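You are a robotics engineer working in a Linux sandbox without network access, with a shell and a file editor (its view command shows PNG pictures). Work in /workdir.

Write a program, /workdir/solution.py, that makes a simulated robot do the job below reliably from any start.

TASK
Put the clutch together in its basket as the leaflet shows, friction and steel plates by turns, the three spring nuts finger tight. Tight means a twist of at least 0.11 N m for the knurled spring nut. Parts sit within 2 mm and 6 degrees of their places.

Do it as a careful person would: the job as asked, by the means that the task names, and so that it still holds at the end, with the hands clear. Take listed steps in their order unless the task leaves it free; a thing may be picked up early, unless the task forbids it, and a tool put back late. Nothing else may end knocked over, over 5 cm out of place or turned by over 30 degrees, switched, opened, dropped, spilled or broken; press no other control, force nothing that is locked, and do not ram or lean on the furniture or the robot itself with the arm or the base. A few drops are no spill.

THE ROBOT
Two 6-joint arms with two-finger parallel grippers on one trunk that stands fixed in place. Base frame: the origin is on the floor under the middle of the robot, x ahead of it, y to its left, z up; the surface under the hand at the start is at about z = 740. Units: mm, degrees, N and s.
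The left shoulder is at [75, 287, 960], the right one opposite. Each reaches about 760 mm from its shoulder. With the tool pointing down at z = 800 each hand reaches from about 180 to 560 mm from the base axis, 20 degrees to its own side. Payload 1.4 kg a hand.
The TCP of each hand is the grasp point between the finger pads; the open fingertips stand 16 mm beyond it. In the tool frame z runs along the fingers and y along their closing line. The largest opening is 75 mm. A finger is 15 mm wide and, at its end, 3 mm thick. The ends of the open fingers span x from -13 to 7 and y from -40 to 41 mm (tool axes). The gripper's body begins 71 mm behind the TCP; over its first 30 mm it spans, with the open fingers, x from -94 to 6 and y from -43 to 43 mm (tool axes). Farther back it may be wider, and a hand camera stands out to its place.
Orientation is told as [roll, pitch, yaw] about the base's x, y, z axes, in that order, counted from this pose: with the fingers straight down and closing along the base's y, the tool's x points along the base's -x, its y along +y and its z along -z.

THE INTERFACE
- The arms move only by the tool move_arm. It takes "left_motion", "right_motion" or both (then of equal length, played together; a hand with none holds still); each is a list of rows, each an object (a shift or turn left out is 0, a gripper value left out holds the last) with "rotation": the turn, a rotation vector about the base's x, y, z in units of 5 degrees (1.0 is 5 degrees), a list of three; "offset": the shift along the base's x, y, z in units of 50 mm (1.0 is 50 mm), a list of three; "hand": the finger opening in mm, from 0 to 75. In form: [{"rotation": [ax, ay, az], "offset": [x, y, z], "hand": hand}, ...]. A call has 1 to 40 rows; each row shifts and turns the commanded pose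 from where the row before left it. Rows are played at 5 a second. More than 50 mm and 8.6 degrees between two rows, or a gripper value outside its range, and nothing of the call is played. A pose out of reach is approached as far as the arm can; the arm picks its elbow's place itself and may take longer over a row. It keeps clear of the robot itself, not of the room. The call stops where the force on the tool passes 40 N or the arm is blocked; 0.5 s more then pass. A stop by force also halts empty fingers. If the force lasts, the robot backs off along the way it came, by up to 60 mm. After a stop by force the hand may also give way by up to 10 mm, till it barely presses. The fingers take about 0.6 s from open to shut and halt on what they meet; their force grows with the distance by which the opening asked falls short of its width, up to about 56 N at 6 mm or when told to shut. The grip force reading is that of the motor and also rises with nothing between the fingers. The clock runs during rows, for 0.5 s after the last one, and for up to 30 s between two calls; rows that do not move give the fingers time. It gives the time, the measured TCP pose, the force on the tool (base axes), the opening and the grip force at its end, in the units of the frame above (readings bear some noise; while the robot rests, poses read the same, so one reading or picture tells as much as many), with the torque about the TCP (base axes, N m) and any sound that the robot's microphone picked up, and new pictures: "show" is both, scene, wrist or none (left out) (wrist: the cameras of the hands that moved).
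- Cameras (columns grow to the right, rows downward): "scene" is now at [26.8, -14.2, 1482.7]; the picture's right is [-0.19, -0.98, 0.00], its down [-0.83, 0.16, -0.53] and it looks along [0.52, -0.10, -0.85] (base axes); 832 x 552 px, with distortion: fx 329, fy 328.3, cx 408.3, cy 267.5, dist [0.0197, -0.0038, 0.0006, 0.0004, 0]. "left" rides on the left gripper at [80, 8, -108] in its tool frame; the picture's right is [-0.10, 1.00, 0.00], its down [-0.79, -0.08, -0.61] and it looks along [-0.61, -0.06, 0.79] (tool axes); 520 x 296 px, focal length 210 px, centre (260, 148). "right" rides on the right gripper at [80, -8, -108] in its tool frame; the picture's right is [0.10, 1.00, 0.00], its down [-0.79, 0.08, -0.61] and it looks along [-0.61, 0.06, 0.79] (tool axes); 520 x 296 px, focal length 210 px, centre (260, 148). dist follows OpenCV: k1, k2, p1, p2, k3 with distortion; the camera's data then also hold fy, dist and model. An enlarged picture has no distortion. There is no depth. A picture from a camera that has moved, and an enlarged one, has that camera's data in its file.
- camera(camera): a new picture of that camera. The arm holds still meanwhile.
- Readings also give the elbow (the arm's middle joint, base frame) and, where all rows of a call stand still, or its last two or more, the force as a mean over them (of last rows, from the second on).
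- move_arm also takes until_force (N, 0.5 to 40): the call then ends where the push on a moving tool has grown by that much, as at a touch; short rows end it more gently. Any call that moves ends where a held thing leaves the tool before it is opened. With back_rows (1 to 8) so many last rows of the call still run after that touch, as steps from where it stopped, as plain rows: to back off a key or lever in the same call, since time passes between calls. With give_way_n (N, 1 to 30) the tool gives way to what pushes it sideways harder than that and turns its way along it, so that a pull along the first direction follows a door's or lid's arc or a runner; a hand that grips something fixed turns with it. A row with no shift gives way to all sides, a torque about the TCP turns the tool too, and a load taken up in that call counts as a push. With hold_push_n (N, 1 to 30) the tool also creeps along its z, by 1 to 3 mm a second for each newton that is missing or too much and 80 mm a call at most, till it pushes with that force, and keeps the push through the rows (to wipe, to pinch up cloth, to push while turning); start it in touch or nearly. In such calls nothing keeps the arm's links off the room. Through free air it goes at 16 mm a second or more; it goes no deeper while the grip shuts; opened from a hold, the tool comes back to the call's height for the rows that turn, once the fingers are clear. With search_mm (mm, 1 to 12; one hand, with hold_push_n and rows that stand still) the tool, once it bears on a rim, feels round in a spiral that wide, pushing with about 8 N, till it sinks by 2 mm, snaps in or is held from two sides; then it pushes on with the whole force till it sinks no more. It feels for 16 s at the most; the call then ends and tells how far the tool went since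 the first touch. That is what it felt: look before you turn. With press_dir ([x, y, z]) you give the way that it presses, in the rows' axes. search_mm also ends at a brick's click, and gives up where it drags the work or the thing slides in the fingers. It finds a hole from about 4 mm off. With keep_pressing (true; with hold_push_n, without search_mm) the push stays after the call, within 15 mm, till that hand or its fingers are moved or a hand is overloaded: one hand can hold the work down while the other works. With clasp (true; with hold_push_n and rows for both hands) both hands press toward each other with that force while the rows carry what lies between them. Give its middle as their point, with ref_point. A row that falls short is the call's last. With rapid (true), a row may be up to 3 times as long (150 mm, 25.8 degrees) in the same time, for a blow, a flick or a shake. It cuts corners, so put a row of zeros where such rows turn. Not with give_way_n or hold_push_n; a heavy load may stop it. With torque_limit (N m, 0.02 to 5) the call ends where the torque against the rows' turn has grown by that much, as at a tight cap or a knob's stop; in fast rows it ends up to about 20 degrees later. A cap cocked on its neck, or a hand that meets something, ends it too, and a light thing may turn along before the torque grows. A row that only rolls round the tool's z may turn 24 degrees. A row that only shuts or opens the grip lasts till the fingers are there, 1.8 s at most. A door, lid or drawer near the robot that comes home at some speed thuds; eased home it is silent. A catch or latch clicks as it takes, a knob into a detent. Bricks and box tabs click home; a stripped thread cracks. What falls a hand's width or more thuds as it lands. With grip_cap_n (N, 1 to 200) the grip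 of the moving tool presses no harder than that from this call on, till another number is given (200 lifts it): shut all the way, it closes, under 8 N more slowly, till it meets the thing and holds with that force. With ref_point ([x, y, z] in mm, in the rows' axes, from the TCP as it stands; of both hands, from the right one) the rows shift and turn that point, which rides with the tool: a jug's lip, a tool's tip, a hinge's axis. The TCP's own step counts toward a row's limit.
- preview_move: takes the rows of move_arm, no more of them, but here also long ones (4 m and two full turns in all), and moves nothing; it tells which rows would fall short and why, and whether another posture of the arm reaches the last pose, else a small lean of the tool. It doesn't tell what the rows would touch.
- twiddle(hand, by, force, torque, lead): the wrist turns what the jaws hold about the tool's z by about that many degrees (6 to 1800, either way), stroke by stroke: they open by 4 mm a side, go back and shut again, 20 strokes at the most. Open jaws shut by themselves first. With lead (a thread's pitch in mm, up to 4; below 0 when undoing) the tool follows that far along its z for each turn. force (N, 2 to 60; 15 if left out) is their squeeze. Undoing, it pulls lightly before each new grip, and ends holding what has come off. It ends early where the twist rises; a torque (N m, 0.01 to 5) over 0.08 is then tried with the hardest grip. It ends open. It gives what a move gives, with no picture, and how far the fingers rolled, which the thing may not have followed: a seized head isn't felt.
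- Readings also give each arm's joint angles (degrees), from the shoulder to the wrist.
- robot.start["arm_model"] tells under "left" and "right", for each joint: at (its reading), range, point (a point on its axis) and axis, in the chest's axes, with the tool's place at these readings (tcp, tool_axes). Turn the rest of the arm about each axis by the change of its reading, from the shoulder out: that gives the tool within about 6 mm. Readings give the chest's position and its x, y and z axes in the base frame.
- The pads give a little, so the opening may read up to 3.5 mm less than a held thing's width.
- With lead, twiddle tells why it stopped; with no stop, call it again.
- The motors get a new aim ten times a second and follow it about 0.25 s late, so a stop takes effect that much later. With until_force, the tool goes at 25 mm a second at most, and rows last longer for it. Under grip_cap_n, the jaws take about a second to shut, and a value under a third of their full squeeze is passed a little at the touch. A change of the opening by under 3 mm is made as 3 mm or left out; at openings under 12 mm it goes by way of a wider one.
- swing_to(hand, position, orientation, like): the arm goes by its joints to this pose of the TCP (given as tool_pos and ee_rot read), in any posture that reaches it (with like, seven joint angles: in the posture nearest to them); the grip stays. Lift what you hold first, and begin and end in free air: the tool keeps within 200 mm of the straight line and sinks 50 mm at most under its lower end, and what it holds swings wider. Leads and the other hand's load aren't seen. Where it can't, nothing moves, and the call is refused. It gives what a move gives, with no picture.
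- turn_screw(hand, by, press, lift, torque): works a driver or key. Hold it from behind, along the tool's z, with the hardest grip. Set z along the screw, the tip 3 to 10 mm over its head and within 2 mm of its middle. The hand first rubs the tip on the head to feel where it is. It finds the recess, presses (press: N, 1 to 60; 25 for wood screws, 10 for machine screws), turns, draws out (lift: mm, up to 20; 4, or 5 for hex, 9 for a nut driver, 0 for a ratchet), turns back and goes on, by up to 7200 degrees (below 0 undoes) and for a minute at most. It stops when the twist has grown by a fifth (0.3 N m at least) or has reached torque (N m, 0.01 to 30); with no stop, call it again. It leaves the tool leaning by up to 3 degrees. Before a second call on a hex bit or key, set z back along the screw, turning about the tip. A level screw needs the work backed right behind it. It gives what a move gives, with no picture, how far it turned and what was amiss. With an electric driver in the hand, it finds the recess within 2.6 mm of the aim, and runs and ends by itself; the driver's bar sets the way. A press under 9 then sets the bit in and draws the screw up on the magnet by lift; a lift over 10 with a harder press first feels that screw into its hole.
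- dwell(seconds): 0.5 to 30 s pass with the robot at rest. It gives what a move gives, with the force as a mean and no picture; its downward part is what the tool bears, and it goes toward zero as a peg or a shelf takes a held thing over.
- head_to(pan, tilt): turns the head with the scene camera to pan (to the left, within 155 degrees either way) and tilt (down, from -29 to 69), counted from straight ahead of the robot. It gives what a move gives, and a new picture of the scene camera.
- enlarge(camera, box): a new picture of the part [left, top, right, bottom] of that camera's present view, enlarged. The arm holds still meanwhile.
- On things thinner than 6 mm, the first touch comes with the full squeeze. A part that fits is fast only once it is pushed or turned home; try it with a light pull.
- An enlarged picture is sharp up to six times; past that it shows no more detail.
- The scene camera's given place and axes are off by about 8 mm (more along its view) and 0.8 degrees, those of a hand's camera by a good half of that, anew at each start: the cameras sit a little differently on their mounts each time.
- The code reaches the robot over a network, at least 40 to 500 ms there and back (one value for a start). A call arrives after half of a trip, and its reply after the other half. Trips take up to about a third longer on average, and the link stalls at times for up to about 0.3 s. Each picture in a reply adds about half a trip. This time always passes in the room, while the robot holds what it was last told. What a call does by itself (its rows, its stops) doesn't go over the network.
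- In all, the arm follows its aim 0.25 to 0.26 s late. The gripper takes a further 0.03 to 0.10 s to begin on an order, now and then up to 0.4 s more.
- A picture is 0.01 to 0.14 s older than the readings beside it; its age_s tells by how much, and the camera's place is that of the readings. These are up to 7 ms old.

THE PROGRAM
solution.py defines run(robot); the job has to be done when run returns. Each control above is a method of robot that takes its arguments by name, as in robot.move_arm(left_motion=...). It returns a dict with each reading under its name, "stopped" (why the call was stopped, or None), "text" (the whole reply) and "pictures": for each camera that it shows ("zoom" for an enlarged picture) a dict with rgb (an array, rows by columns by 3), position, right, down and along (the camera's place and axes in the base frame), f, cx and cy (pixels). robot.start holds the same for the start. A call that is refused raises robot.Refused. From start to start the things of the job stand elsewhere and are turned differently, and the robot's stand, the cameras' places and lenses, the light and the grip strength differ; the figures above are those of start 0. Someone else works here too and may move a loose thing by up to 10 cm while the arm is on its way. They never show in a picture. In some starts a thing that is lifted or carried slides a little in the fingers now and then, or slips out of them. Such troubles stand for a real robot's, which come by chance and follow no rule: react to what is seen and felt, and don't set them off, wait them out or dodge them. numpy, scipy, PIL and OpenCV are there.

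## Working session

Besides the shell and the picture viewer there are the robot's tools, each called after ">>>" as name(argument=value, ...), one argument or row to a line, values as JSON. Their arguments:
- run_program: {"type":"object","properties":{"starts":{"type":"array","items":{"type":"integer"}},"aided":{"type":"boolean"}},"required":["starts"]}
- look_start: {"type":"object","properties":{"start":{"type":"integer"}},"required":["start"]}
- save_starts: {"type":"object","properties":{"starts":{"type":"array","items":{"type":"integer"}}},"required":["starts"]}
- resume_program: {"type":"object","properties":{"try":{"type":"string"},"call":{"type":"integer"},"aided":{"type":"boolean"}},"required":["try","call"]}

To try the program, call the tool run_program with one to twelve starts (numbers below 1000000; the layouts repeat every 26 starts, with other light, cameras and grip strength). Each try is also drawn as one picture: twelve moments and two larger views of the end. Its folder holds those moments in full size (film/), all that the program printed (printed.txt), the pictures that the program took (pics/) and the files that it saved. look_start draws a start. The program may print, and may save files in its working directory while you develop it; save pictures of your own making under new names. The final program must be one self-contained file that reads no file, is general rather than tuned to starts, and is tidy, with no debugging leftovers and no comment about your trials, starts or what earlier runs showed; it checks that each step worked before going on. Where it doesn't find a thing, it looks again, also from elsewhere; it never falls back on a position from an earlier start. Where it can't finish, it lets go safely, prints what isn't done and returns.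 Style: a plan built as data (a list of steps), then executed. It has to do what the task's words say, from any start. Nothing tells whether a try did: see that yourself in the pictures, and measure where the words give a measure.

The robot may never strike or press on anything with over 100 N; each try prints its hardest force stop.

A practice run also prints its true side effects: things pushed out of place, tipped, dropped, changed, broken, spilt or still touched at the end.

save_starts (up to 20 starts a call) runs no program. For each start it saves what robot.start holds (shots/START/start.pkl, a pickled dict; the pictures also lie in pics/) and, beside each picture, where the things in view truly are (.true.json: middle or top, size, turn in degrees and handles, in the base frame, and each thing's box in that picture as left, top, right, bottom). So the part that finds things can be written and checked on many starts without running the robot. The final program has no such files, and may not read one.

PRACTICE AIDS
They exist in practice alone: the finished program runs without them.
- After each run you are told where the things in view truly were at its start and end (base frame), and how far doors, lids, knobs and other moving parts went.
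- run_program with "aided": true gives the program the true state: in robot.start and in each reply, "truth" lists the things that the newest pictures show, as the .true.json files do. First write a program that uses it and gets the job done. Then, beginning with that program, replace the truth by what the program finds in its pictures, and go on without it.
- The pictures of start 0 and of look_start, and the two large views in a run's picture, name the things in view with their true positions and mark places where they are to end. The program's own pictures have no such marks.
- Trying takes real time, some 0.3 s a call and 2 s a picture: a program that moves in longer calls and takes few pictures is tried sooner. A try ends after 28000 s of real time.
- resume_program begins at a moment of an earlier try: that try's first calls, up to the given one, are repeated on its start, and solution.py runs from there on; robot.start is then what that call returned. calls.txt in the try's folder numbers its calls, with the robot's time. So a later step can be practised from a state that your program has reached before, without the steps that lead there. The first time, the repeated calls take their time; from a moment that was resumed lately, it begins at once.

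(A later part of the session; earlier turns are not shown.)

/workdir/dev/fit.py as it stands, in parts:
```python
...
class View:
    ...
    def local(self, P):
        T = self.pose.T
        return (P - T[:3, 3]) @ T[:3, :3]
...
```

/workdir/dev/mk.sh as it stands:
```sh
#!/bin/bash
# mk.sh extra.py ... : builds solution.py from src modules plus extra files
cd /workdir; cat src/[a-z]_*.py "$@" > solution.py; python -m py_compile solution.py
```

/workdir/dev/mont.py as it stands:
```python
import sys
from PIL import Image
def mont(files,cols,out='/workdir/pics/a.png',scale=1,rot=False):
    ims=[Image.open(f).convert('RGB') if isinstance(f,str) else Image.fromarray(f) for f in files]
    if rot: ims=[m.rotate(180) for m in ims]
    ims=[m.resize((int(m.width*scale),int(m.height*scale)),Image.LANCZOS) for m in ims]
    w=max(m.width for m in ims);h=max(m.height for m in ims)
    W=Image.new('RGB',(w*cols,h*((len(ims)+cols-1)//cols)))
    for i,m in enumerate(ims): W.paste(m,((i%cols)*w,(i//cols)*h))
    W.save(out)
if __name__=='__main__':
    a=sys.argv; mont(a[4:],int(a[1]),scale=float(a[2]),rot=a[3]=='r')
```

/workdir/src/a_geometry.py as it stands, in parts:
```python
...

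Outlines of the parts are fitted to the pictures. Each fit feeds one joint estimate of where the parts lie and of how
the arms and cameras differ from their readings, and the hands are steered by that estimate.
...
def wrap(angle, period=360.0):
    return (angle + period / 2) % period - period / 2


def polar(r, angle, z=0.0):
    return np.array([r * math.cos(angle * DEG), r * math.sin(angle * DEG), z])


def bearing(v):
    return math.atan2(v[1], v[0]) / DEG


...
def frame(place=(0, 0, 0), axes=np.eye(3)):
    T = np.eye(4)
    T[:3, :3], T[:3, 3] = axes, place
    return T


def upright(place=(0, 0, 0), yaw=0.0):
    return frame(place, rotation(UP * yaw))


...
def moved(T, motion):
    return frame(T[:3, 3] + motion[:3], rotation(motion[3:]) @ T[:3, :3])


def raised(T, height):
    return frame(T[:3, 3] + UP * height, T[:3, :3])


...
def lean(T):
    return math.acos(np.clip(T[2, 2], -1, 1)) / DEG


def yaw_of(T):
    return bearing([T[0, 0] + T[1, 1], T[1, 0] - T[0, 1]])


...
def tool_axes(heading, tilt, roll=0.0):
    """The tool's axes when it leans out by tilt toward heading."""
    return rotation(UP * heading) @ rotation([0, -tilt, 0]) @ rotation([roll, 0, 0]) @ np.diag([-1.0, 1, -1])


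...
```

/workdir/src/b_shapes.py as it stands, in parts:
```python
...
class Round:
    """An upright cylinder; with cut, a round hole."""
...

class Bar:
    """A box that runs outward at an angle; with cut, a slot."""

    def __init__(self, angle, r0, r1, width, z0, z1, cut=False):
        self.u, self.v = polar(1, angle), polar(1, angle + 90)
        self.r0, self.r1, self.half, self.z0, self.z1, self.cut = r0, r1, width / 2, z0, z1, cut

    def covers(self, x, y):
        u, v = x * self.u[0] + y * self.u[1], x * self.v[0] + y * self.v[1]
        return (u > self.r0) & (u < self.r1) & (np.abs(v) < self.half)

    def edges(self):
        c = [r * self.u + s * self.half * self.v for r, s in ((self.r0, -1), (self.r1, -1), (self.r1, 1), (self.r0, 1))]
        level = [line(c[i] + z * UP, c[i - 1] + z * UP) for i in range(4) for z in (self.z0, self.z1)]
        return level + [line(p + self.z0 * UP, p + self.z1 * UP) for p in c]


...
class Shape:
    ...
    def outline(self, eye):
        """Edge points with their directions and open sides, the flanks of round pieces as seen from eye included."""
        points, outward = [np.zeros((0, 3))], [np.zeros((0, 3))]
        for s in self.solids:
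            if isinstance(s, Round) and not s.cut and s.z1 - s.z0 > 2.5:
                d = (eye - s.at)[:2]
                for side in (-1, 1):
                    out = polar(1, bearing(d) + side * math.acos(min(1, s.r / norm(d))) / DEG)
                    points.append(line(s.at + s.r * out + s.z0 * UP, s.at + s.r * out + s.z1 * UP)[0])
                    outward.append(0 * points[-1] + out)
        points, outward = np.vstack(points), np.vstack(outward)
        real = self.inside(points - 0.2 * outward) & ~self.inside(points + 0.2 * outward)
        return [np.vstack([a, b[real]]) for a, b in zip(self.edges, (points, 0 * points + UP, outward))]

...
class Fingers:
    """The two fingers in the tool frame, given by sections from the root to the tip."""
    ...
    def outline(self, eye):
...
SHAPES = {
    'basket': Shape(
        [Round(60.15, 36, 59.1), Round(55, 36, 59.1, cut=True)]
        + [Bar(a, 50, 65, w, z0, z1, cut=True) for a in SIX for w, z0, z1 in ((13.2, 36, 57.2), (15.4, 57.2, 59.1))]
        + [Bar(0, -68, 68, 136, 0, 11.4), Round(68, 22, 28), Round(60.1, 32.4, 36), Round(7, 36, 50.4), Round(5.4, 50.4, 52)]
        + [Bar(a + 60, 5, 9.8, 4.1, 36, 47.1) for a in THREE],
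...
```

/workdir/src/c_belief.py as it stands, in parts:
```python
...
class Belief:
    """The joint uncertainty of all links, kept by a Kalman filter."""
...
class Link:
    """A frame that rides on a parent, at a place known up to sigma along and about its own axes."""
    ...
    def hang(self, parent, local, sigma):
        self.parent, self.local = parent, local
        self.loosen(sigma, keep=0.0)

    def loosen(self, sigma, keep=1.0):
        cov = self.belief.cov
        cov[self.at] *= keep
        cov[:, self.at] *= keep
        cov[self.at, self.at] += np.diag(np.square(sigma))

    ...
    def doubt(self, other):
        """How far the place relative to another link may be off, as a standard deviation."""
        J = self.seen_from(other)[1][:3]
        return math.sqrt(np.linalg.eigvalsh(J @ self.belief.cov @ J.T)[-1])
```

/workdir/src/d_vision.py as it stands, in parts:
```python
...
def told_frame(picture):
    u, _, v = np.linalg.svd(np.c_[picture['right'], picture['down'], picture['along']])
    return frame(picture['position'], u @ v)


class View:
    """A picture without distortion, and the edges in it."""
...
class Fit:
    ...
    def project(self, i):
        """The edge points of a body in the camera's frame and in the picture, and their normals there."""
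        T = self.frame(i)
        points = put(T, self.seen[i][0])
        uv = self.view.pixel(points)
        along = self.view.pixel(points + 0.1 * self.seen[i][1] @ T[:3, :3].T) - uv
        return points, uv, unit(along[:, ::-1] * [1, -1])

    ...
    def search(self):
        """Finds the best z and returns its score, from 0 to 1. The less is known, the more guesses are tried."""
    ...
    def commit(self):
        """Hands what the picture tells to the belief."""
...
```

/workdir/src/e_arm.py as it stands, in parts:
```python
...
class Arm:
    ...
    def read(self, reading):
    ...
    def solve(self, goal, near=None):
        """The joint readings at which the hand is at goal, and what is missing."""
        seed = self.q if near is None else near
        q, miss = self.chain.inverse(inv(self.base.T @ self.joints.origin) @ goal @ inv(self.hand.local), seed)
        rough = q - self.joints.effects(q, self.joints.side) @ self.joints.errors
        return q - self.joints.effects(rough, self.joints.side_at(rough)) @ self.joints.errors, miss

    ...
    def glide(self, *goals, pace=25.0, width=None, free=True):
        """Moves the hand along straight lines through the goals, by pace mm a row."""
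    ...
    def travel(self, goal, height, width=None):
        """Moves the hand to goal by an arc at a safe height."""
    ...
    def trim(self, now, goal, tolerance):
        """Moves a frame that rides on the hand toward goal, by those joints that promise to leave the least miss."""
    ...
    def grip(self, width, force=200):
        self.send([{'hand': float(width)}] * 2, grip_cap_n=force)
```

View /workdir/pics/a.png

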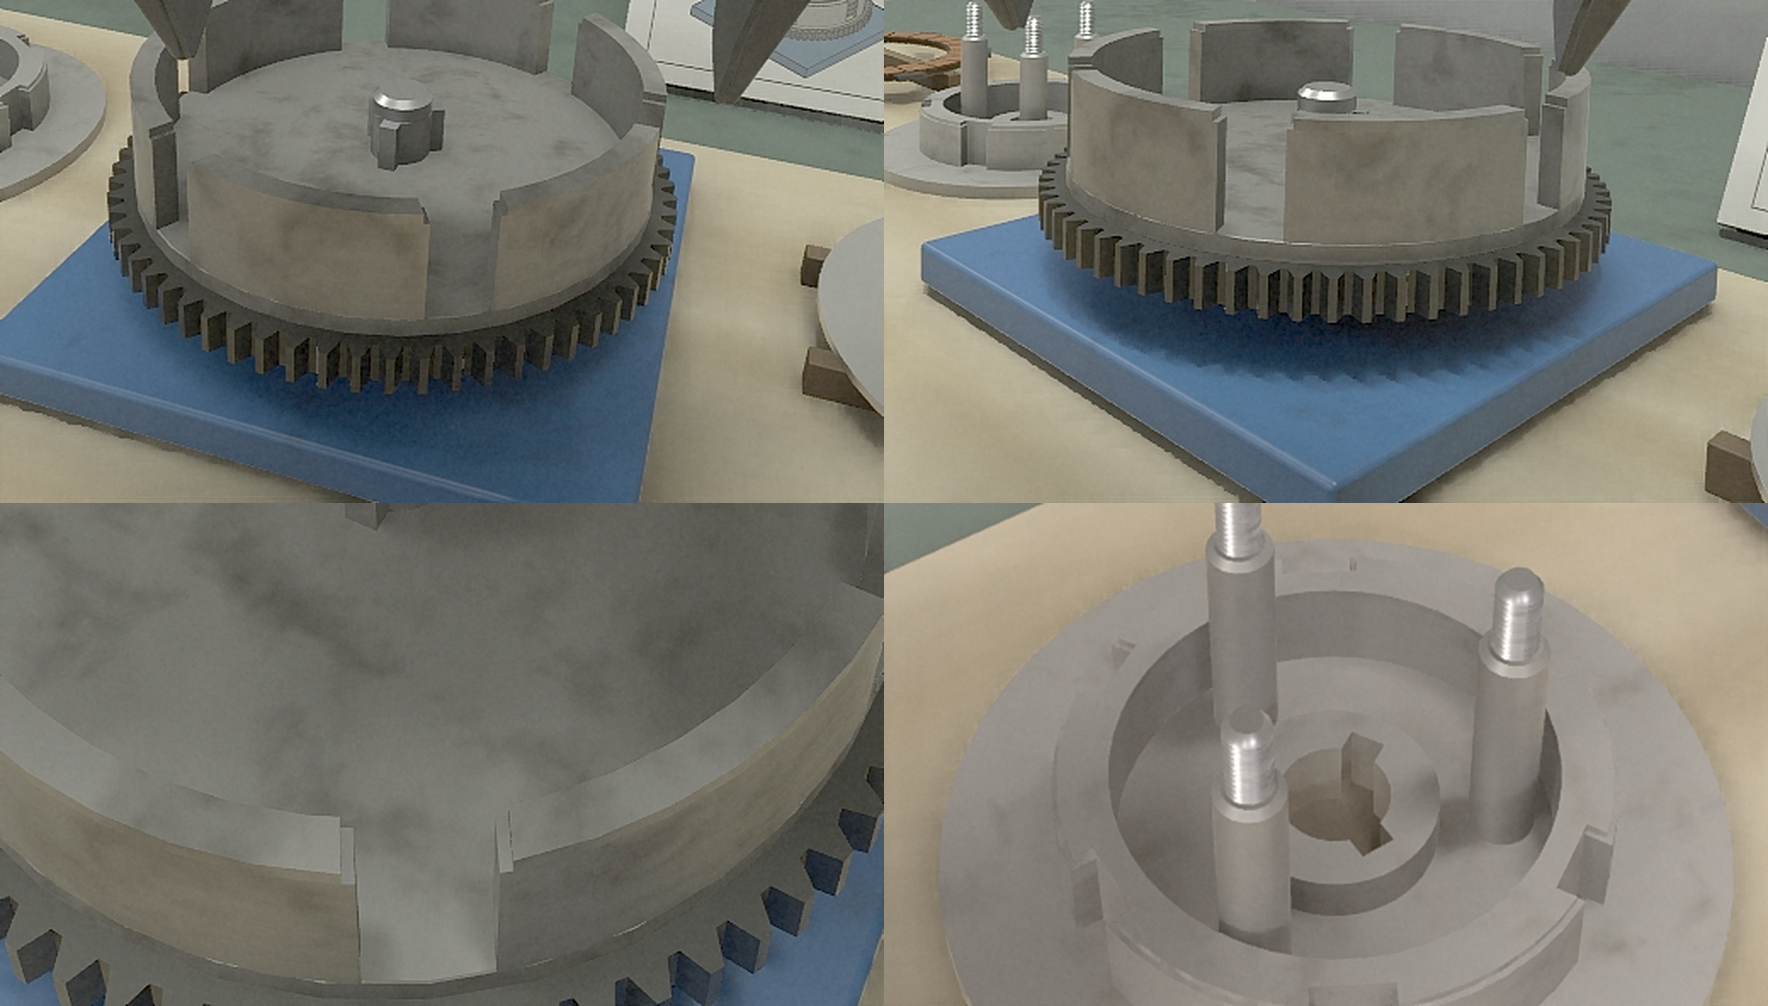

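```bash
cd /workdir && python - <<'E'
s=open('src/b_shapes.py').read()
s=s.replace('''class Bar:
    """A box''','''class Toothed(Round):
    """A round piece that hides things, but has no outline that can be fitted."""

    def edges(self):
        return []


class Bar:
    """A box''')
s=s.replace("Round(68, 22, 28)","Toothed(68, 22, 32.3)").replace("if isinstance(s, Round) and not s.cut","if type(s) is Round and not s.cut")
open('src/b_shapes.py','w').write(s)
E
cat > src/f_cell.py <<'E'

# --------------------------------------------------------------------------------------------------------- work cell

BOARD = 749.0
TIP = np.array([Fingers.FRONT, 0.0, Fingers.Z[-1]])


class Part(Link):
    def __init__(self, belief, kind, parent, local, sigma):
        super().__init__(belief, parent, local, sigma, SHAPES[kind])
        self.kind = kind


class Cell:
    """The robot, its cameras and the parts, with all that is believed about them."""

    def __init__(self, robot):
        self.robot, self.belief = robot, Belief()
        self.board = Link(self.belief, None, frame(UP * BOARD), [0, 0, 6, 0, 0, 0])
        self.arms = [Arm(robot, self.belief, side) for side in ('left', 'right')]
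        self.lens = robot.start['pictures']['scene']
        self.scene = Link(self.belief, None, told_frame(self.lens), [8, 8, 12, 0.7, 0.7, 0.7])
        self.parts = []

    def add(self, kind, T, sigma):
        self.parts.append(Part(self.belief, kind, self.board, inv(self.board.T) @ T, sigma))
        return self.parts[-1]

    def picture(self, arm, links, margin=4.0):
        """An enlarged picture of these links, by the arm's camera or, with no arm, by the scene camera."""
        camera, lens, name = (arm.camera, arm.lens, arm.side) if arm else (self.scene, self.lens, 'scene')
        size = np.array(lens['rgb'].shape[1::-1])
        corners = []
        for link in links:
            T = inv(camera.T) @ link.T
            points = put(T, link.shape.outline(inv(T)[:3, 3])[0])
            uv = points[:, :2] / np.maximum(points[:, 2:], 30) * lens['f'] + [lens['cx'], lens['cy']]
            slack = (margin + 2 * link.doubt(camera)) * lens['f'] / max(T[2, 3], 60)
            corners += [uv.min(0) - slack, uv.max(0) + slack]
        low, high = np.clip(np.min(corners, 0), 0, size), np.clip(np.max(corners, 0), 0, size)
        half = size / 2 * np.clip(((high - low) / size).max(), 1 / 6, 1)
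        middle = np.clip((low + high) / 2, half, size - half)
        box = [int(round(v)) for v in (*(middle - half), *(middle + half))]
        return View(self.robot.enlarge(camera=name, box=box)['pictures']['zoom'], camera)

    def fit(self, view, links):
        near = [p for p in self.parts if any(norm(p.place - link.place) < 150 for link in links)]
        fit = Fit(view, links, near + [arm.hand for arm in self.arms])
        fit.search()
        return fit

    def find(self, view, links, least=0.4):
        """Fits the links to the view and, if they are found there, learns from it."""
        fit = self.fit(view, links)
        if fit.score >= least:
            fit.commit()
        return fit.score >= least

    def park(self, arm):
        side = np.sign(arm.foot[1])
        arm.travel(frame([260, side * 470, BOARD + 240], tool_axes(side * 35, 0)), BOARD + 190)


def hand_at(tip, heading, tilt):
    """The hand's frame that has the leading corner of the fingertips at tip."""
    axes = tool_axes(heading, tilt)
    return frame(tip - axes @ TIP, axes)

E
cat > dev/dbg.py <<'E'

# ---- development hooks
import pickle, time, os
from PIL import Image
np.set_printoptions(precision=2, suppress=True, linewidth=200)
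LOG = open('log.txt', 'w', buffering=1)
def log(*a): print(*a, file=LOG)
def name_of(l): return getattr(l, 'kind', 'fingers')
def pose_of(T): return '(%.1f %.1f %.1f | %.1f lean %.1f)' % (*T[:3, 3], yaw_of(T), lean(T))
COUNT = [0]
def overlay(fit, scale=1):
    im = (255 * (fit.view.rgb / 255.) ** 0.65).astype('u1')
    if scale != 1: im = cv2.resize(im, None, fx=scale, fy=scale, interpolation=cv2.INTER_CUBIC)
    for i in fit.seen:
        for u, v in np.round((fit.project(i)[1] + .5) * scale - .5).astype(int):
            if 0 <= u < im.shape[1] and 0 <= v < im.shape[0]: im[v, u] = [(0, 255, 255), (255, 0, 255), (0, 255, 0), (255, 0, 0)][i % 4]
    return im[::-1, ::-1] if fit.view.rgb.shape[1] == 520 else im
_fit = Cell.fit
def fit_logged(self, view, links):
    t = time.process_time()
    fit = _fit(self, view, links); COUNT[0] += 1
    Image.fromarray(overlay(fit, 2 if view.rgb.shape[1] == 520 else 1)).save('f%03d.jpg' % COUNT[0], quality=88)
    log('fit', COUNT[0], '%.2f' % fit.score, 'z %.1f' % norm(fit.z), '%.1fs' % (time.process_time() - t),
        *['%s %.2f n%d %s' % (name_of(fit.links[i]), fit.scores[fit.links[i]], len(fit.seen[i][0]), fit.basis[i] @ fit.z) for i in fit.seen])
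    return fit
Cell.fit = fit_logged
def snap(cell, arm, links, name, margin=15):
    v = cell.picture(arm, links, margin)
    im = (255 * (v.rgb / 255.) ** 0.65).astype('u1')
    Image.fromarray(im[::-1, ::-1] if arm else im).save(name + '.png')
KINDS = {'clutch hub': 'hub', 'friction plate': 'friction plate', 'steel clutch plate': 'steel plate', 'pressure plate': 'pressure plate',
         'clutch spring': 'spring', 'knurled spring nut': 'nut', 'clutch basket': 'basket'}
def from_truth(cell):
    r = cell.robot.camera(camera='scene')
    tr = r['truth']; tr = tr['things'] if isinstance(tr, dict) else tr
    for t in tr:
        k = KINDS.get(t['name'])
        if k:
            z = 758 if k in ('friction plate', 'steel plate') else 749
            cell.add(k, upright([*t['centre'][:2], z], t['yaw'] + 90), [2, 2, .2, .2, .2, 0 if k in ('nut', 'spring') else 2])
def save_state(cell, name):
    robot = cell.robot; cell.robot = None
    for a in cell.arms: a.robot = None
    shapes = [p.shape for p in cell.parts]
    for p in cell.parts: p.shape = None
    pickle.dump(cell, open(name, 'wb'))
    cell.robot = robot
    for a in cell.arms: a.robot = robot
    for p, s in zip(cell.parts, shapes): p.shape = s
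E
cat > dev/x1.py <<'E'
def settle(arm, link, goal, tol, tries=8):
    for i in range(tries):
        e = gap(link.T, goal)
        log('   settle', i, e, arm.bias, arm.friction)
        if np.abs(e / tol).max() < 1: return True
        arm.trim(link.T, goal, tol)
def run(robot):
    cell = Cell(robot); L, R = cell.arms
    for a in cell.arms: cell.park(a)
    from_truth(cell)
    P = {p.kind: p for p in cell.parts}
    basket, hub = P['basket'], P['hub']
    v = cell.picture(None, [basket, hub]); cell.find(v, [basket]); cell.find(v, [hub])
    for a in cell.arms:
        cell.find(cell.picture(a, [a.hand]), [a.hand]); log(a.camera.local[:3, 3])
    nat = lambda a, p: bearing(p - a.foot)
    for back, up, tilt, off in ((110, 110, 15, 0), (50, 70, 35, 25), (30, 50, 45, -25)):
        h = nat(L, basket.place) + off
        L.travel(hand_at(basket.place + polar(-back, h, 59 + up), h, tilt), BOARD + 170)
        cell.find(cell.picture(L, [basket]), [basket])
    opts = []
    for k in range(6):
        h = wrap(yaw_of(hub.T) + 60 * k); opts.append((abs(wrap(h - nat(L, hub.place))), h))
    h = min(opts)[1]; rel = wrap(h - yaw_of(hub.T))
    along = 11.25 if round(rel / 60) % 2 else -11.25
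    log('heading', h, rel, along)
    tilt = 40
    def G(): return hand_at(put(hub.T, polar(along, rel, 22)), yaw_of(hub.T) + rel, tilt)
    L.travel(moved(G(), np.r_[polar(-30, h, 60), 0, 0, 0]), BOARD + 170, 62)
    cell.find(cell.picture(L, [hub]), [hub])
    L.glide(raised(G(), 20))
    cell.find(cell.picture(L, [hub]), [hub])
    L.glide(G(), pace=8)
    cell.find(cell.picture(L, [hub]), [hub])
    settle(L, L.hand, G(), np.array([1, 1, 1, 1, 1, 1.]))
    cell.find(cell.picture(L, [hub]), [hub])
    L.grip(0); log(L.reading['text'])
    hub.hang(L.hand, inv(L.hand.T) @ hub.T, [1, 1, 1, 3, 3, 3]); before = hub.local
    L.glide(raised(L.hand.T, 40), pace=10)
    cell.find(cell.picture(L, [hub]), [hub]); log('in hand', gap(before, hub.local), pose_of(hub.T))
    goals = [basket.T @ upright([0, 0, 36], 120 * k) for k in range(3)]
    k = np.argmin([abs(wrap(yaw_of(g) + rel - nat(L, basket.place))) for g in goals])
    goal = lambda up: basket.T @ upright([0, 0, 36 + up], 120 * k)
    log('miss', L.solve(goal(0) @ inv(hub.local)))
    L.travel(goal(45) @ inv(hub.local), BOARD + 170)
    v = cell.picture(L, [basket, hub]); cell.find(v, [basket]); cell.find(v, [hub])
    L.glide(goal(27) @ inv(hub.local), pace=8)
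    for i in range(2):
        v = cell.picture(L, [basket, hub]); cell.find(v, [basket]); cell.find(v, [hub])
        settle(L, hub, goal(27), np.array([.6, .6, 2, .7, .7, .7]))
    for up in (20, 15, 10, 5, 0, -5):
        L.glide(goal(up) @ inv(hub.local), pace=4, free=up > 15)
        hub.loosen([.5, .5, .5, 1, 1, 1])
        v = cell.picture(L, [basket, hub]); cell.find(v, [basket]); cell.find(v, [hub])
        log('up', up, gap(goal(0), hub.T), L.reading['left_contact_force'])
    L.grip(62)
    hub.hang(basket, upright([0, 0, 36], 120 * k), [1, 1, 5, 2, 2, 3])
    L.glide(raised(L.hand.T, 60), pace=10)
    cell.find(cell.picture(L, [basket]), [basket, hub]); log(pose_of(hub.local))
    cell.park(L)
    cell.find(cell.picture(None, [basket]), [basket, hub]); log(pose_of(hub.local))
E
dev/mk.sh dev/dbg.py dev/x1.py
```

```text
(no output)
```

>>> run_program(
  starts=[4],
  aided=true,
)

```text
start 4: the program crashed; ended at 7 s after 3 calls; force stops 0; side effects: none; picture: runs/009_start4/film.png
truly, at the start (base frame, mm): clutch hub middle [580.0, 55.0, 775.0], turned -90.0 degrees; friction plate middle [580.0, 205.0, 760.0], turned -90.0 degrees; steel clutch plate middle [580.0, -255.0, 759.0], turned -90.0 degrees; friction plate middle [415.0, 205.0, 760.0], turned -90.0 degrees; steel clutch plate middle [580.0, -405.0, 759.0], turned -90.0 degrees; friction plate middle [415.0, 55.0, 760.0], turned -90.0 degrees; pressure plate middle [382.0, -440.0, 759.0], turned -172.0 degrees; clutch spring middle [450.0, -190.0, 759.0], turned -90.0 degrees; clutch spring middle [488.0, -225.0, 759.0], turned -79.0 degrees; clutch spring middle [453.0, -277.0, 759.0], turned 37.0 degrees; knurled spring nut middle [428.0, -152.0, 755.0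], turned -176.0 degrees; knurled spring nut middle [411.0, -255.0, 755.0], turned 87.0 degrees; knurled spring nut middle [343.0, -313.0, 755.0], turned 14.0 degrees; clutch parts board middle [495.0, -100.0, 749.0], turned -90.0 degrees; clutch basket middle [565.0, -100.0, 778.0], turned -90.0 degrees
truly, at the end (base frame, mm): clutch hub middle [580.0, 55.0, 775.0], turned -90.0 degrees; friction plate middle [580.0, 205.0, 760.0], turned -90.0 degrees; steel clutch plate middle [580.0, -255.0, 759.0], turned -90.0 degrees; friction plate middle [415.0, 205.0, 760.0], turned -90.0 degrees; steel clutch plate middle [580.0, -405.0, 759.0], turned -90.0 degrees; friction plate middle [415.0, 55.0, 760.0], turned -90.0 degrees; pressure plate middle [382.0, -440.0, 759.0], turned -172.0 degrees; clutch spring middle [450.0, -190.0, 759.0], turned -90.0 degrees; clutch spring middle [488.0, -225.0, 759.0], turned -79.0 degrees; clutch spring middle [453.0, -277.0, 759.0], turned 37.0 degrees; knurled spring nut middle [428.0, -152.0, 755.0], turned -176.0 degrees; knurled spring nut middle [411.0, -255.0, 755.0], turned 87.0 degrees; knurled spring nut middle [343.0, -313.0, 755.0], turned 14.0 degrees
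Traceback (most recent call last):
  File "solution.py", line 858, in run
    basket, hub = P['basket'], P['hub']
                  ~^^^^^^^^^^
KeyError: 'basket'
```

```bash
cd /workdir && python -c "
import json
for t in json.load(open('shots/4/pics/000_scene.true.json'))['things'][-3:]: print(t)"
python - <<'E'
s=open('/workdir/dev/dbg.py').read()
s=s.replace("        k = KINDS.get(t['name'])","        k = KINDS.get(t['name'].split(' (')[0]); log(t)")
open('/workdir/dev/dbg.py','w').write(s)
E
```

```text
{'name': 'knurled spring nut', 'centre': [343.0, -313.0, 755.0], 'size': [18.0, 18.0, 13.0], 'yaw': 14.0, 'tilt': 0, 'foot_top_z': [749.0, 762.0], 'box': [511, 275, 521, 286]}
{'name': 'clutch parts board', 'centre': [495.0, -100.0, 749.0], 'size': [760.0, 330.0, 18.0], 'yaw': -90.0, 'tilt': 0, 'foot_top_z': [740.0, 758.0], 'box': [210, 170, 593, 364]}
{'name': 'clutch basket', 'centre': [565.0, -100.0, 778.0], 'size': [136.0, 136.0, 59.0], 'yaw': -90.0, 'tilt': 0, 'foot_top_z': [749.0, 808.0], 'box': [358, 179, 425, 243]}
```

```bash
cd /workdir && cat > /tmp/t.py <<'E'
def run(robot):
    print([ (t['name'],t['centre']) for t in robot.start['truth']] if isinstance(robot.start['truth'],list) else robot.start['truth'])
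    r=robot.camera(camera='scene'); print([ (t['name'],t['centre']) for t in r['truth']])
E
cp /tmp/t.py solution.py; ls runs/009_start4/pics
```

```text
000_left.json
000_left.png
000_right.json
000_right.png
000_scene.json
000_scene.png
004_scene.json
004_scene.png
```

View /workdir/runs/009_start4/film.png

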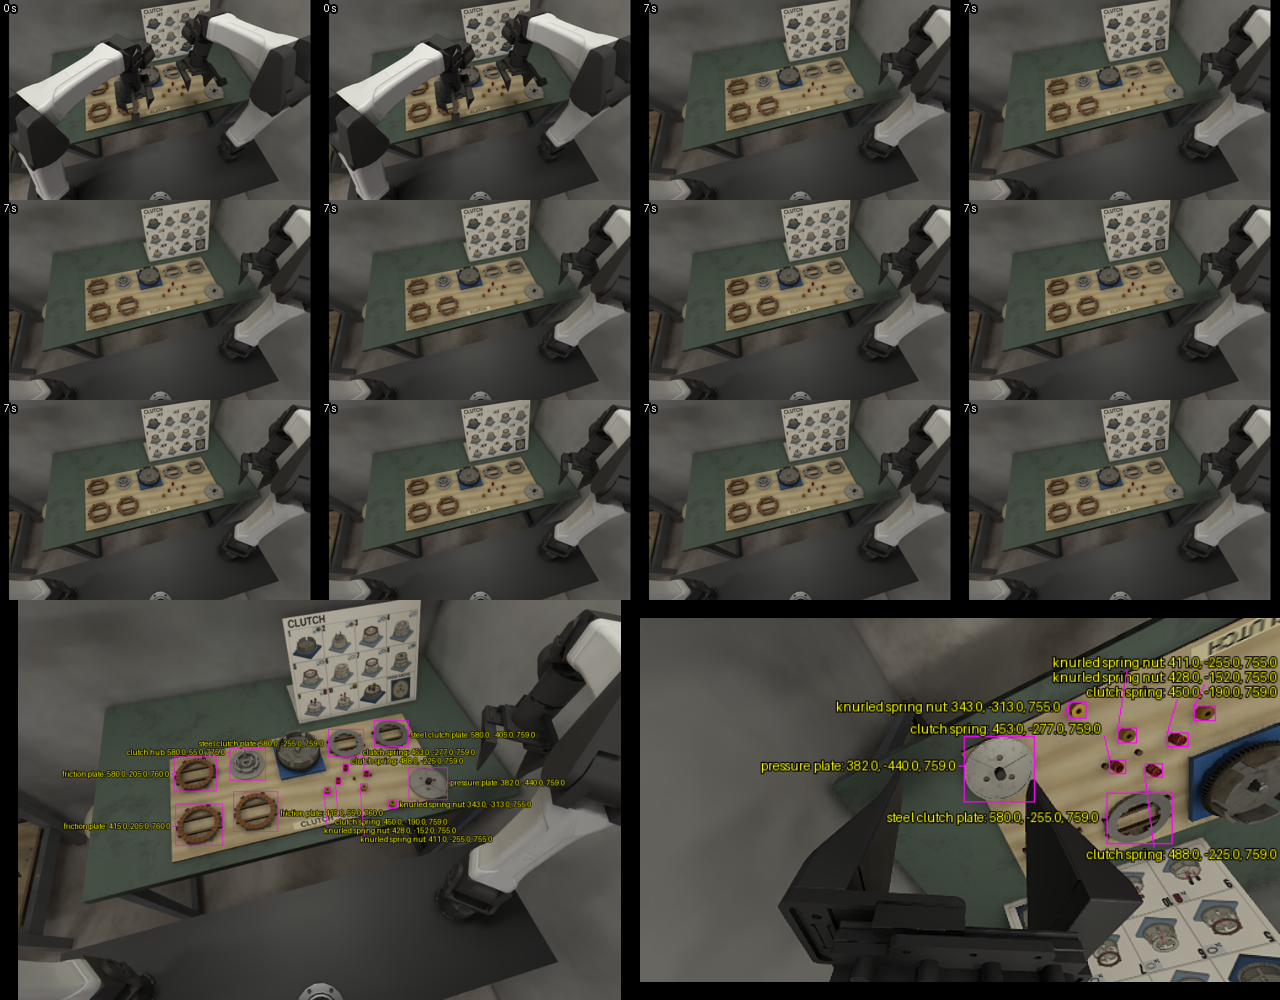

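```bash
cd /workdir && python - <<'E'
s=open('/workdir/dev/dbg.py').read()
s=s.replace("; log(t)","").replace("    for t in tr:\n","    tr = tr + [t for t in cell.robot.start['truth'] if 'basket' in t['name']][:1]\n    for t in tr:\n")
open('/workdir/dev/dbg.py','w').write(s)
E
dev/mk.sh dev/dbg.py dev/x1.py
```

```text
(no output)
```

>>> run_program(
  starts=[4],
  aided=true,
)

```text
start 4: the program ran to its end; ended at 69 s after 60 calls; force stops 0; side effects: none; picture: runs/010_start4/film.png
truly, at the start (base frame, mm): clutch hub middle [580.0, 55.0, 775.0], turned -90.0 degrees; friction plate middle [580.0, 205.0, 760.0], turned -90.0 degrees; steel clutch plate middle [580.0, -255.0, 759.0], turned -90.0 degrees; friction plate middle [415.0, 205.0, 760.0], turned -90.0 degrees; steel clutch plate middle [580.0, -405.0, 759.0], turned -90.0 degrees; friction plate middle [415.0, 55.0, 760.0], turned -90.0 degrees; pressure plate middle [382.0, -440.0, 759.0], turned -172.0 degrees; clutch spring middle [450.0, -190.0, 759.0], turned -90.0 degrees; clutch spring middle [488.0, -225.0, 759.0], turned -79.0 degrees; clutch spring middle [453.0, -277.0, 759.0], turned 37.0 degrees; knurled spring nut middle [428.0, -152.0, 755.0], turned -176.0 degrees; knurled spring nut middle [411.0, -255.0, 755.0], turned 87.0 degrees; knurled spring nut middle [343.0, -313.0, 755.0], turned 14.0 degrees; clutch parts board middle [495.0, -100.0, 749.0], turned -90.0 degrees; clutch basket middle [565.0, -100.0, 778.0], turned -90.0 degrees
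truly, at the end (base frame, mm): clutch hub middle [565.0, -100.0, 811.0], turned -91.0 degrees; friction plate middle [580.0, 205.0, 760.0], turned -90.0 degrees; steel clutch plate middle [580.0, -255.0, 759.0], turned -90.0 degrees; friction plate middle [415.0, 205.0, 760.0], turned -90.0 degrees; steel clutch plate middle [580.0, -405.0, 759.0], turned -90.0 degrees; friction plate middle [415.0, 55.0, 760.0], turned -90.0 degrees; pressure plate middle [382.0, -440.0, 759.0], turned -172.0 degrees; clutch spring middle [450.0, -190.0, 759.0], turned -90.0 degrees; clutch spring middle [488.0, -225.0, 759.0], turned -79.0 degrees; clutch spring middle [453.0, -277.0, 759.0], turned 37.0 degrees; knurled spring nut middle [428.0, -152.0, 755.0], turned -176.0 degrees; knurled spring nut middle [411.0, -255.0, 755.0], turned 87.0 degrees; knurled spring nut middle [343.0, -313.0, 755.0], turned 14.0 degrees
```

```bash
cd /workdir && cat runs/010_start4/log.txt
```

```text
fit 1 0.64 z 1.8 0.2s basket 0.64 n358 [18.19 -9.7  -1.6   0.23  0.31  0.54]
fit 2 0.60 z 1.1 0.1s hub 0.60 n324 [ 0.29 -0.14 -0.78  0.12 -0.35 -0.08]
fit 3 0.77 z 1.6 0.1s fingers 0.77 n154 [-1.11  3.66  5.   -0.22  0.26  0.18]
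[  85.15    9.43 -110.47]
fit 4 0.77 z 2.0 0.1s fingers 0.77 n154 [ 3.54  3.59  7.8  -0.03  0.1   0.01]
[  86.6   -11.83 -112.5 ]
fit 5 0.48 z 0.5 0.2s basket 0.48 n343 [-1.39  2.26  3.92 -1.13 -0.1  -0.06]
fit 6 0.57 z 1.8 0.1s basket 0.57 n300 [-1.    2.96 -1.86  0.37  0.12 -0.14]
fit 7 0.59 z 1.1 0.1s basket 0.59 n396 [-1.02  1.44  1.53 -0.01 -0.23  0.04]
heading 0.2602595598790458 0.0 -11.25
fit 8 0.48 z 1.1 0.1s hub 0.48 n275 [-0.86 -0.06 -1.62  0.38 -0.26  0.12]
fit 9 0.46 z 2.2 0.1s hub 0.46 n263 [ 1.98  1.44  1.11 -0.09  0.17  0.04]
fit 10 0.46 z 0.7 0.1s hub 0.46 n243 [ 0.07 -0.54 -0.33  0.07 -0.   -0.08]
   settle 0 [ 0.37 -0.83  0.06 -0.11  0.    0.1 ] [-0.17 -0.37 -0.06  0.21 -0.23 -0.04] [0.17 1.16 0.54 0.73 0.37 0.49]
fit 11 0.23 z 2.7 0.0s hub 0.23 n246 [ 0.04  0.21  0.2   0.03 -0.06  0.01]
clock: 27.6
left_tool_pos: [563.9, 53.2, 787.5]
left_ee_rot: [-0.9, -40.3, 1.2]
left_contact_force: [-0.6, 0.1, 2.2]
left_mean force: [-0.23, 0.18, 1.97]
left_moment: [0.1, -0.02, 0.03]
left_width: 46.8
left_gripper_force: 56.4
left_joint angles: [29.7, 52.3, 0.0, 79.7, 11.5, 108.6, 24.4]
left_elbow: [259.2, 186.0, 1121.9]
right_tool_pos: [256.5, -470.6, 983.8]
right_ee_rot: [-0.4, 1.4, -34.9]
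right_contact_force: [-2.0, 2.9, -2.4]
right_mean force: [-1.94, 2.57, -1.6]
right_moment: [0.02, -0.06, -0.06]
right_width: 75.0
right_gripper_force: 0.1
right_joint angles: [-39.8, 8.2, 0.0, 95.2, 78.0, 90.5, -4.9]
right_elbow: [103.9, -336.9, 1220.9]
left joints allow a turn about the tool's z of: [140.0, -90.0]
chest position: [0.1, 0.1, 960.0]
chest axes: [[1.0, 0.0, 0.0], [0.0, 1.0, 0.0], [0.0, 0.0, 1.0]]
head pan, tilt: [-15.3, 59.7]
fit 12 0.43 z 1.2 0.1s hub 0.43 n234 [ 1.22 -0.16 -0.12  0.   -0.16  0.13]
in hand [0.07 1.17 0.03 0.06 0.01 0.16] (571.0 61.8 779.5 | 0.1 lean 2.3)
miss (array([ 44.27,  80.93,  13.58,  53.88, 116.35,  37.55]), np.float64(16.481351482212915))
fit 13 0.62 z 1.0 0.1s basket 0.62 n100 [1.53 0.08 0.1  0.12 0.13 0.12]
fit 14 0.48 z 0.5 0.0s hub 0.48 n234 [ 0.01 -0.01 -0.11  0.04  0.    0.07]
fit 15 0.60 z 1.7 0.1s basket 0.60 n98 [-0.57  1.74  0.08 -0.21  0.18 -0.44]
fit 16 0.47 z 0.2 0.0s hub 0.47 n234 [ 0.01  0.   -0.05 -0.01  0.02  0.02]
   settle 0 [ 16.9  -14.4    3.21  -0.25  -0.32   0.57] [-0.18  0.02 -0.3   0.09  0.12 -0.14] [0.17 1.21 0.75 0.6  0.47 0.47]
   settle 1 [ 6.58 -5.96  3.05  0.49  0.51  0.34] [-0.18  0.01 -0.25 -0.19  0.23 -0.14] [0.17 1.21 0.74 0.52 0.5  0.47]
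   settle 2 [ 2.56 -2.36  1.26  0.95  1.38  0.88] [-0.18  0.01 -0.25 -0.47  0.23 -0.07] [0.17 1.21 0.74 0.6  0.5  0.45]
   settle 3 [ 1.31 -1.45  0.09  1.28  1.68  0.84] [-0.18  0.01 -0.25 -0.3   0.23 -0.07] [0.17 1.21 0.74 0.55 0.5  0.45]
   settle 4 [ 2.03 -2.48  0.9   1.3   1.69  0.84] [-0.18  0.01 -0.25 -0.02  0.23 -0.07] [0.17 1.21 0.74 0.47 0.5  0.45]
   settle 5 [ 2.01 -2.55  0.9   1.17  1.46  0.68] [-0.18  0.29 -0.53  0.26  0.23 -0.  ] [0.17 1.29 0.82 0.55 0.5  0.47]
   settle 6 [ 1.82 -2.11  0.58  1.3   1.47  0.52] [-0.18  0.29 -0.53 -0.02  0.23 -0.01] [0.17 1.29 0.82 0.63 0.5  0.47]
   settle 7 [ 2.15 -2.26  1.92  1.2   1.4   0.6 ] [-0.18  0.29 -0.53  0.02  0.23 -0.01] [0.17 1.29 0.82 0.62 0.5  0.47]
fit 17 0.60 z 1.1 0.1s basket 0.60 n104 [ 0.02  0.14  0.44  0.32  0.15 -0.17]
fit 18 0.46 z 0.3 0.0s hub 0.46 n234 [ 0.   -0.01 -0.04  0.   -0.01 -0.02]
   settle 0 [ 2.93 -2.14  1.75  1.17  1.69  0.77] [-0.18  0.29 -0.53 -0.05  0.23 -0.01] [0.17 1.29 0.82 0.64 0.5  0.47]
   settle 1 [ 2.02 -2.03  1.31  0.97  1.82  1.16] [-0.18  0.29 -0.53 -0.33  0.23  0.06] [0.17 1.29 0.82 0.72 0.5  0.45]
   settle 2 [ 1.69 -1.75  1.76  1.15  1.93  1.05] [-0.18  0.29 -0.53 -0.05  0.23  0.16] [0.17 1.29 0.82 0.64 0.5  0.48]
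   settle 3 [ 1.63 -1.68  1.25  1.16  2.01  1.02] [-0.18  0.29 -0.53 -0.09  0.23  0.25] [0.17 1.29 0.82 0.65 0.5  0.51]
   settle 4 [ 1.89 -1.81  1.32  1.22  2.01  0.99] [-0.18  0.29 -0.53  0.06  0.23  0.32] [0.17 1.29 0.82 0.61 0.5  0.53]
   settle 5 [ 2.24 -2.16  2.64  1.16  1.9   1.02] [-0.18  0.57 -0.81  0.34  0.23  0.42] [0.17 1.37 0.9  0.69 0.5  0.56]
   settle 6 [ 1.9  -1.89  1.95  1.21  1.87  0.95] [-0.18  0.85 -1.09  0.62  0.23  0.48] [0.17 1.45 0.98 0.77 0.5  0.57]
   settle 7 [ 1.42 -1.67  1.04  1.28  1.96  0.83] [-0.18  0.85 -1.09  0.34  0.23  0.48] [0.17 1.45 0.98 0.85 0.5  0.57]
fit 19 0.42 z 8.2 0.1s basket 0.42 n155 [ 3.48 -7.1  -2.23 -0.03  0.21  0.54]
fit 20 0.47 z 0.6 0.0s hub 0.47 n197 [ 0.06  0.19  0.03 -0.37  0.06  0.12]
up 20 [-1.35  0.29  9.42 -0.64 -2.16  0.94] [-4.6, 1.4, 16.6]
fit 21 0.22 z 4.9 0.1s basket 0.22 n142 [-0.84  2.2   1.71 -0.19  0.2   0.15]
fit 22 0.44 z 0.6 0.0s hub 0.44 n209 [ 0.05 -0.1  -0.18  0.47  0.    0.07]
up 15 [ 1.52 -1.16 12.9  -2.82 -0.84  0.25] [6.8, -7.2, -2.5]
fit 23 0.52 z 2.3 0.1s basket 0.52 n191 [ 0.28 -1.12  0.4   0.78  0.04  0.14]
fit 24 0.46 z 0.3 0.0s hub 0.46 n172 [ 0.   -0.03  0.05  0.21  0.12  0.07]
up 10 [-0.48  0.23  1.85 -0.7  -1.62  0.28] [-1.4, -0.2, 12.0]
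fit 25 0.51 z 3.8 0.1s basket 0.51 n189 [-0.15  3.41  0.43 -0.03  0.18 -0.4 ]
fit 26 0.43 z 0.2 0.0s hub 0.43 n178 [ 0.04  0.   -0.07  0.07  0.06 -0.07]
up 5 [-0.86  0.02  2.72 -2.23 -1.4  -0.13] [5.6, -7.5, -1.4]
fit 27 0.50 z 1.6 0.1s basket 0.50 n184 [ 1.14  0.1   0.01  0.14  0.22 -0.04]
fit 28 0.47 z 0.3 0.0s hub 0.47 n180 [ 0.02  0.03 -0.18  0.05 -0.18  0.13]
up 0 [-0.33  0.1   3.9  -2.58 -2.79 -0.28] [-2.2, 3.0, -0.7]
fit 29 0.51 z 5.0 0.1s basket 0.51 n192 [ 0.12 -4.46 -0.76  0.55 -0.18  0.09]
fit 30 0.38 z 1.6 0.0s hub 0.38 n163 [-0.04 -0.27 -0.47  1.38  0.02  0.2 ]
up -5 [ 0.82  0.12  1.16 -0.75 -2.53  0.37] [2.8, -6.3, 14.7]
fit 31 0.52 z 1.5 0.2s basket 0.53 n219 [-1.14 -0.11  0.11 -0.11 -0.09  0.15] hub 0.51 n144 [-0.79 -0.17 -0.43 -0.34 -0.9   0.51]
(-0.4 0.4 36.1 | -0.9 lean 0.2)
fit 32 0.62 z 1.2 0.1s basket 0.63 n322 [ 0.01 -0.09  0.17 -0.04 -0.01  0.01] hub 0.61 n274 [ 0.   -0.47  0.43  0.14  0.01  0.07]
(0.0 0.3 36.1 | -1.0 lean 0.3)
```

```bash
cd /workdir/runs/010_start4 && python ../../dev/mont.py 3 0.62 n f005.jpg f009.jpg f011.jpg f012.jpg f013.jpg f019.jpg f021.jpg f027.jpg f031.jpg
```

```text
(no output)
```

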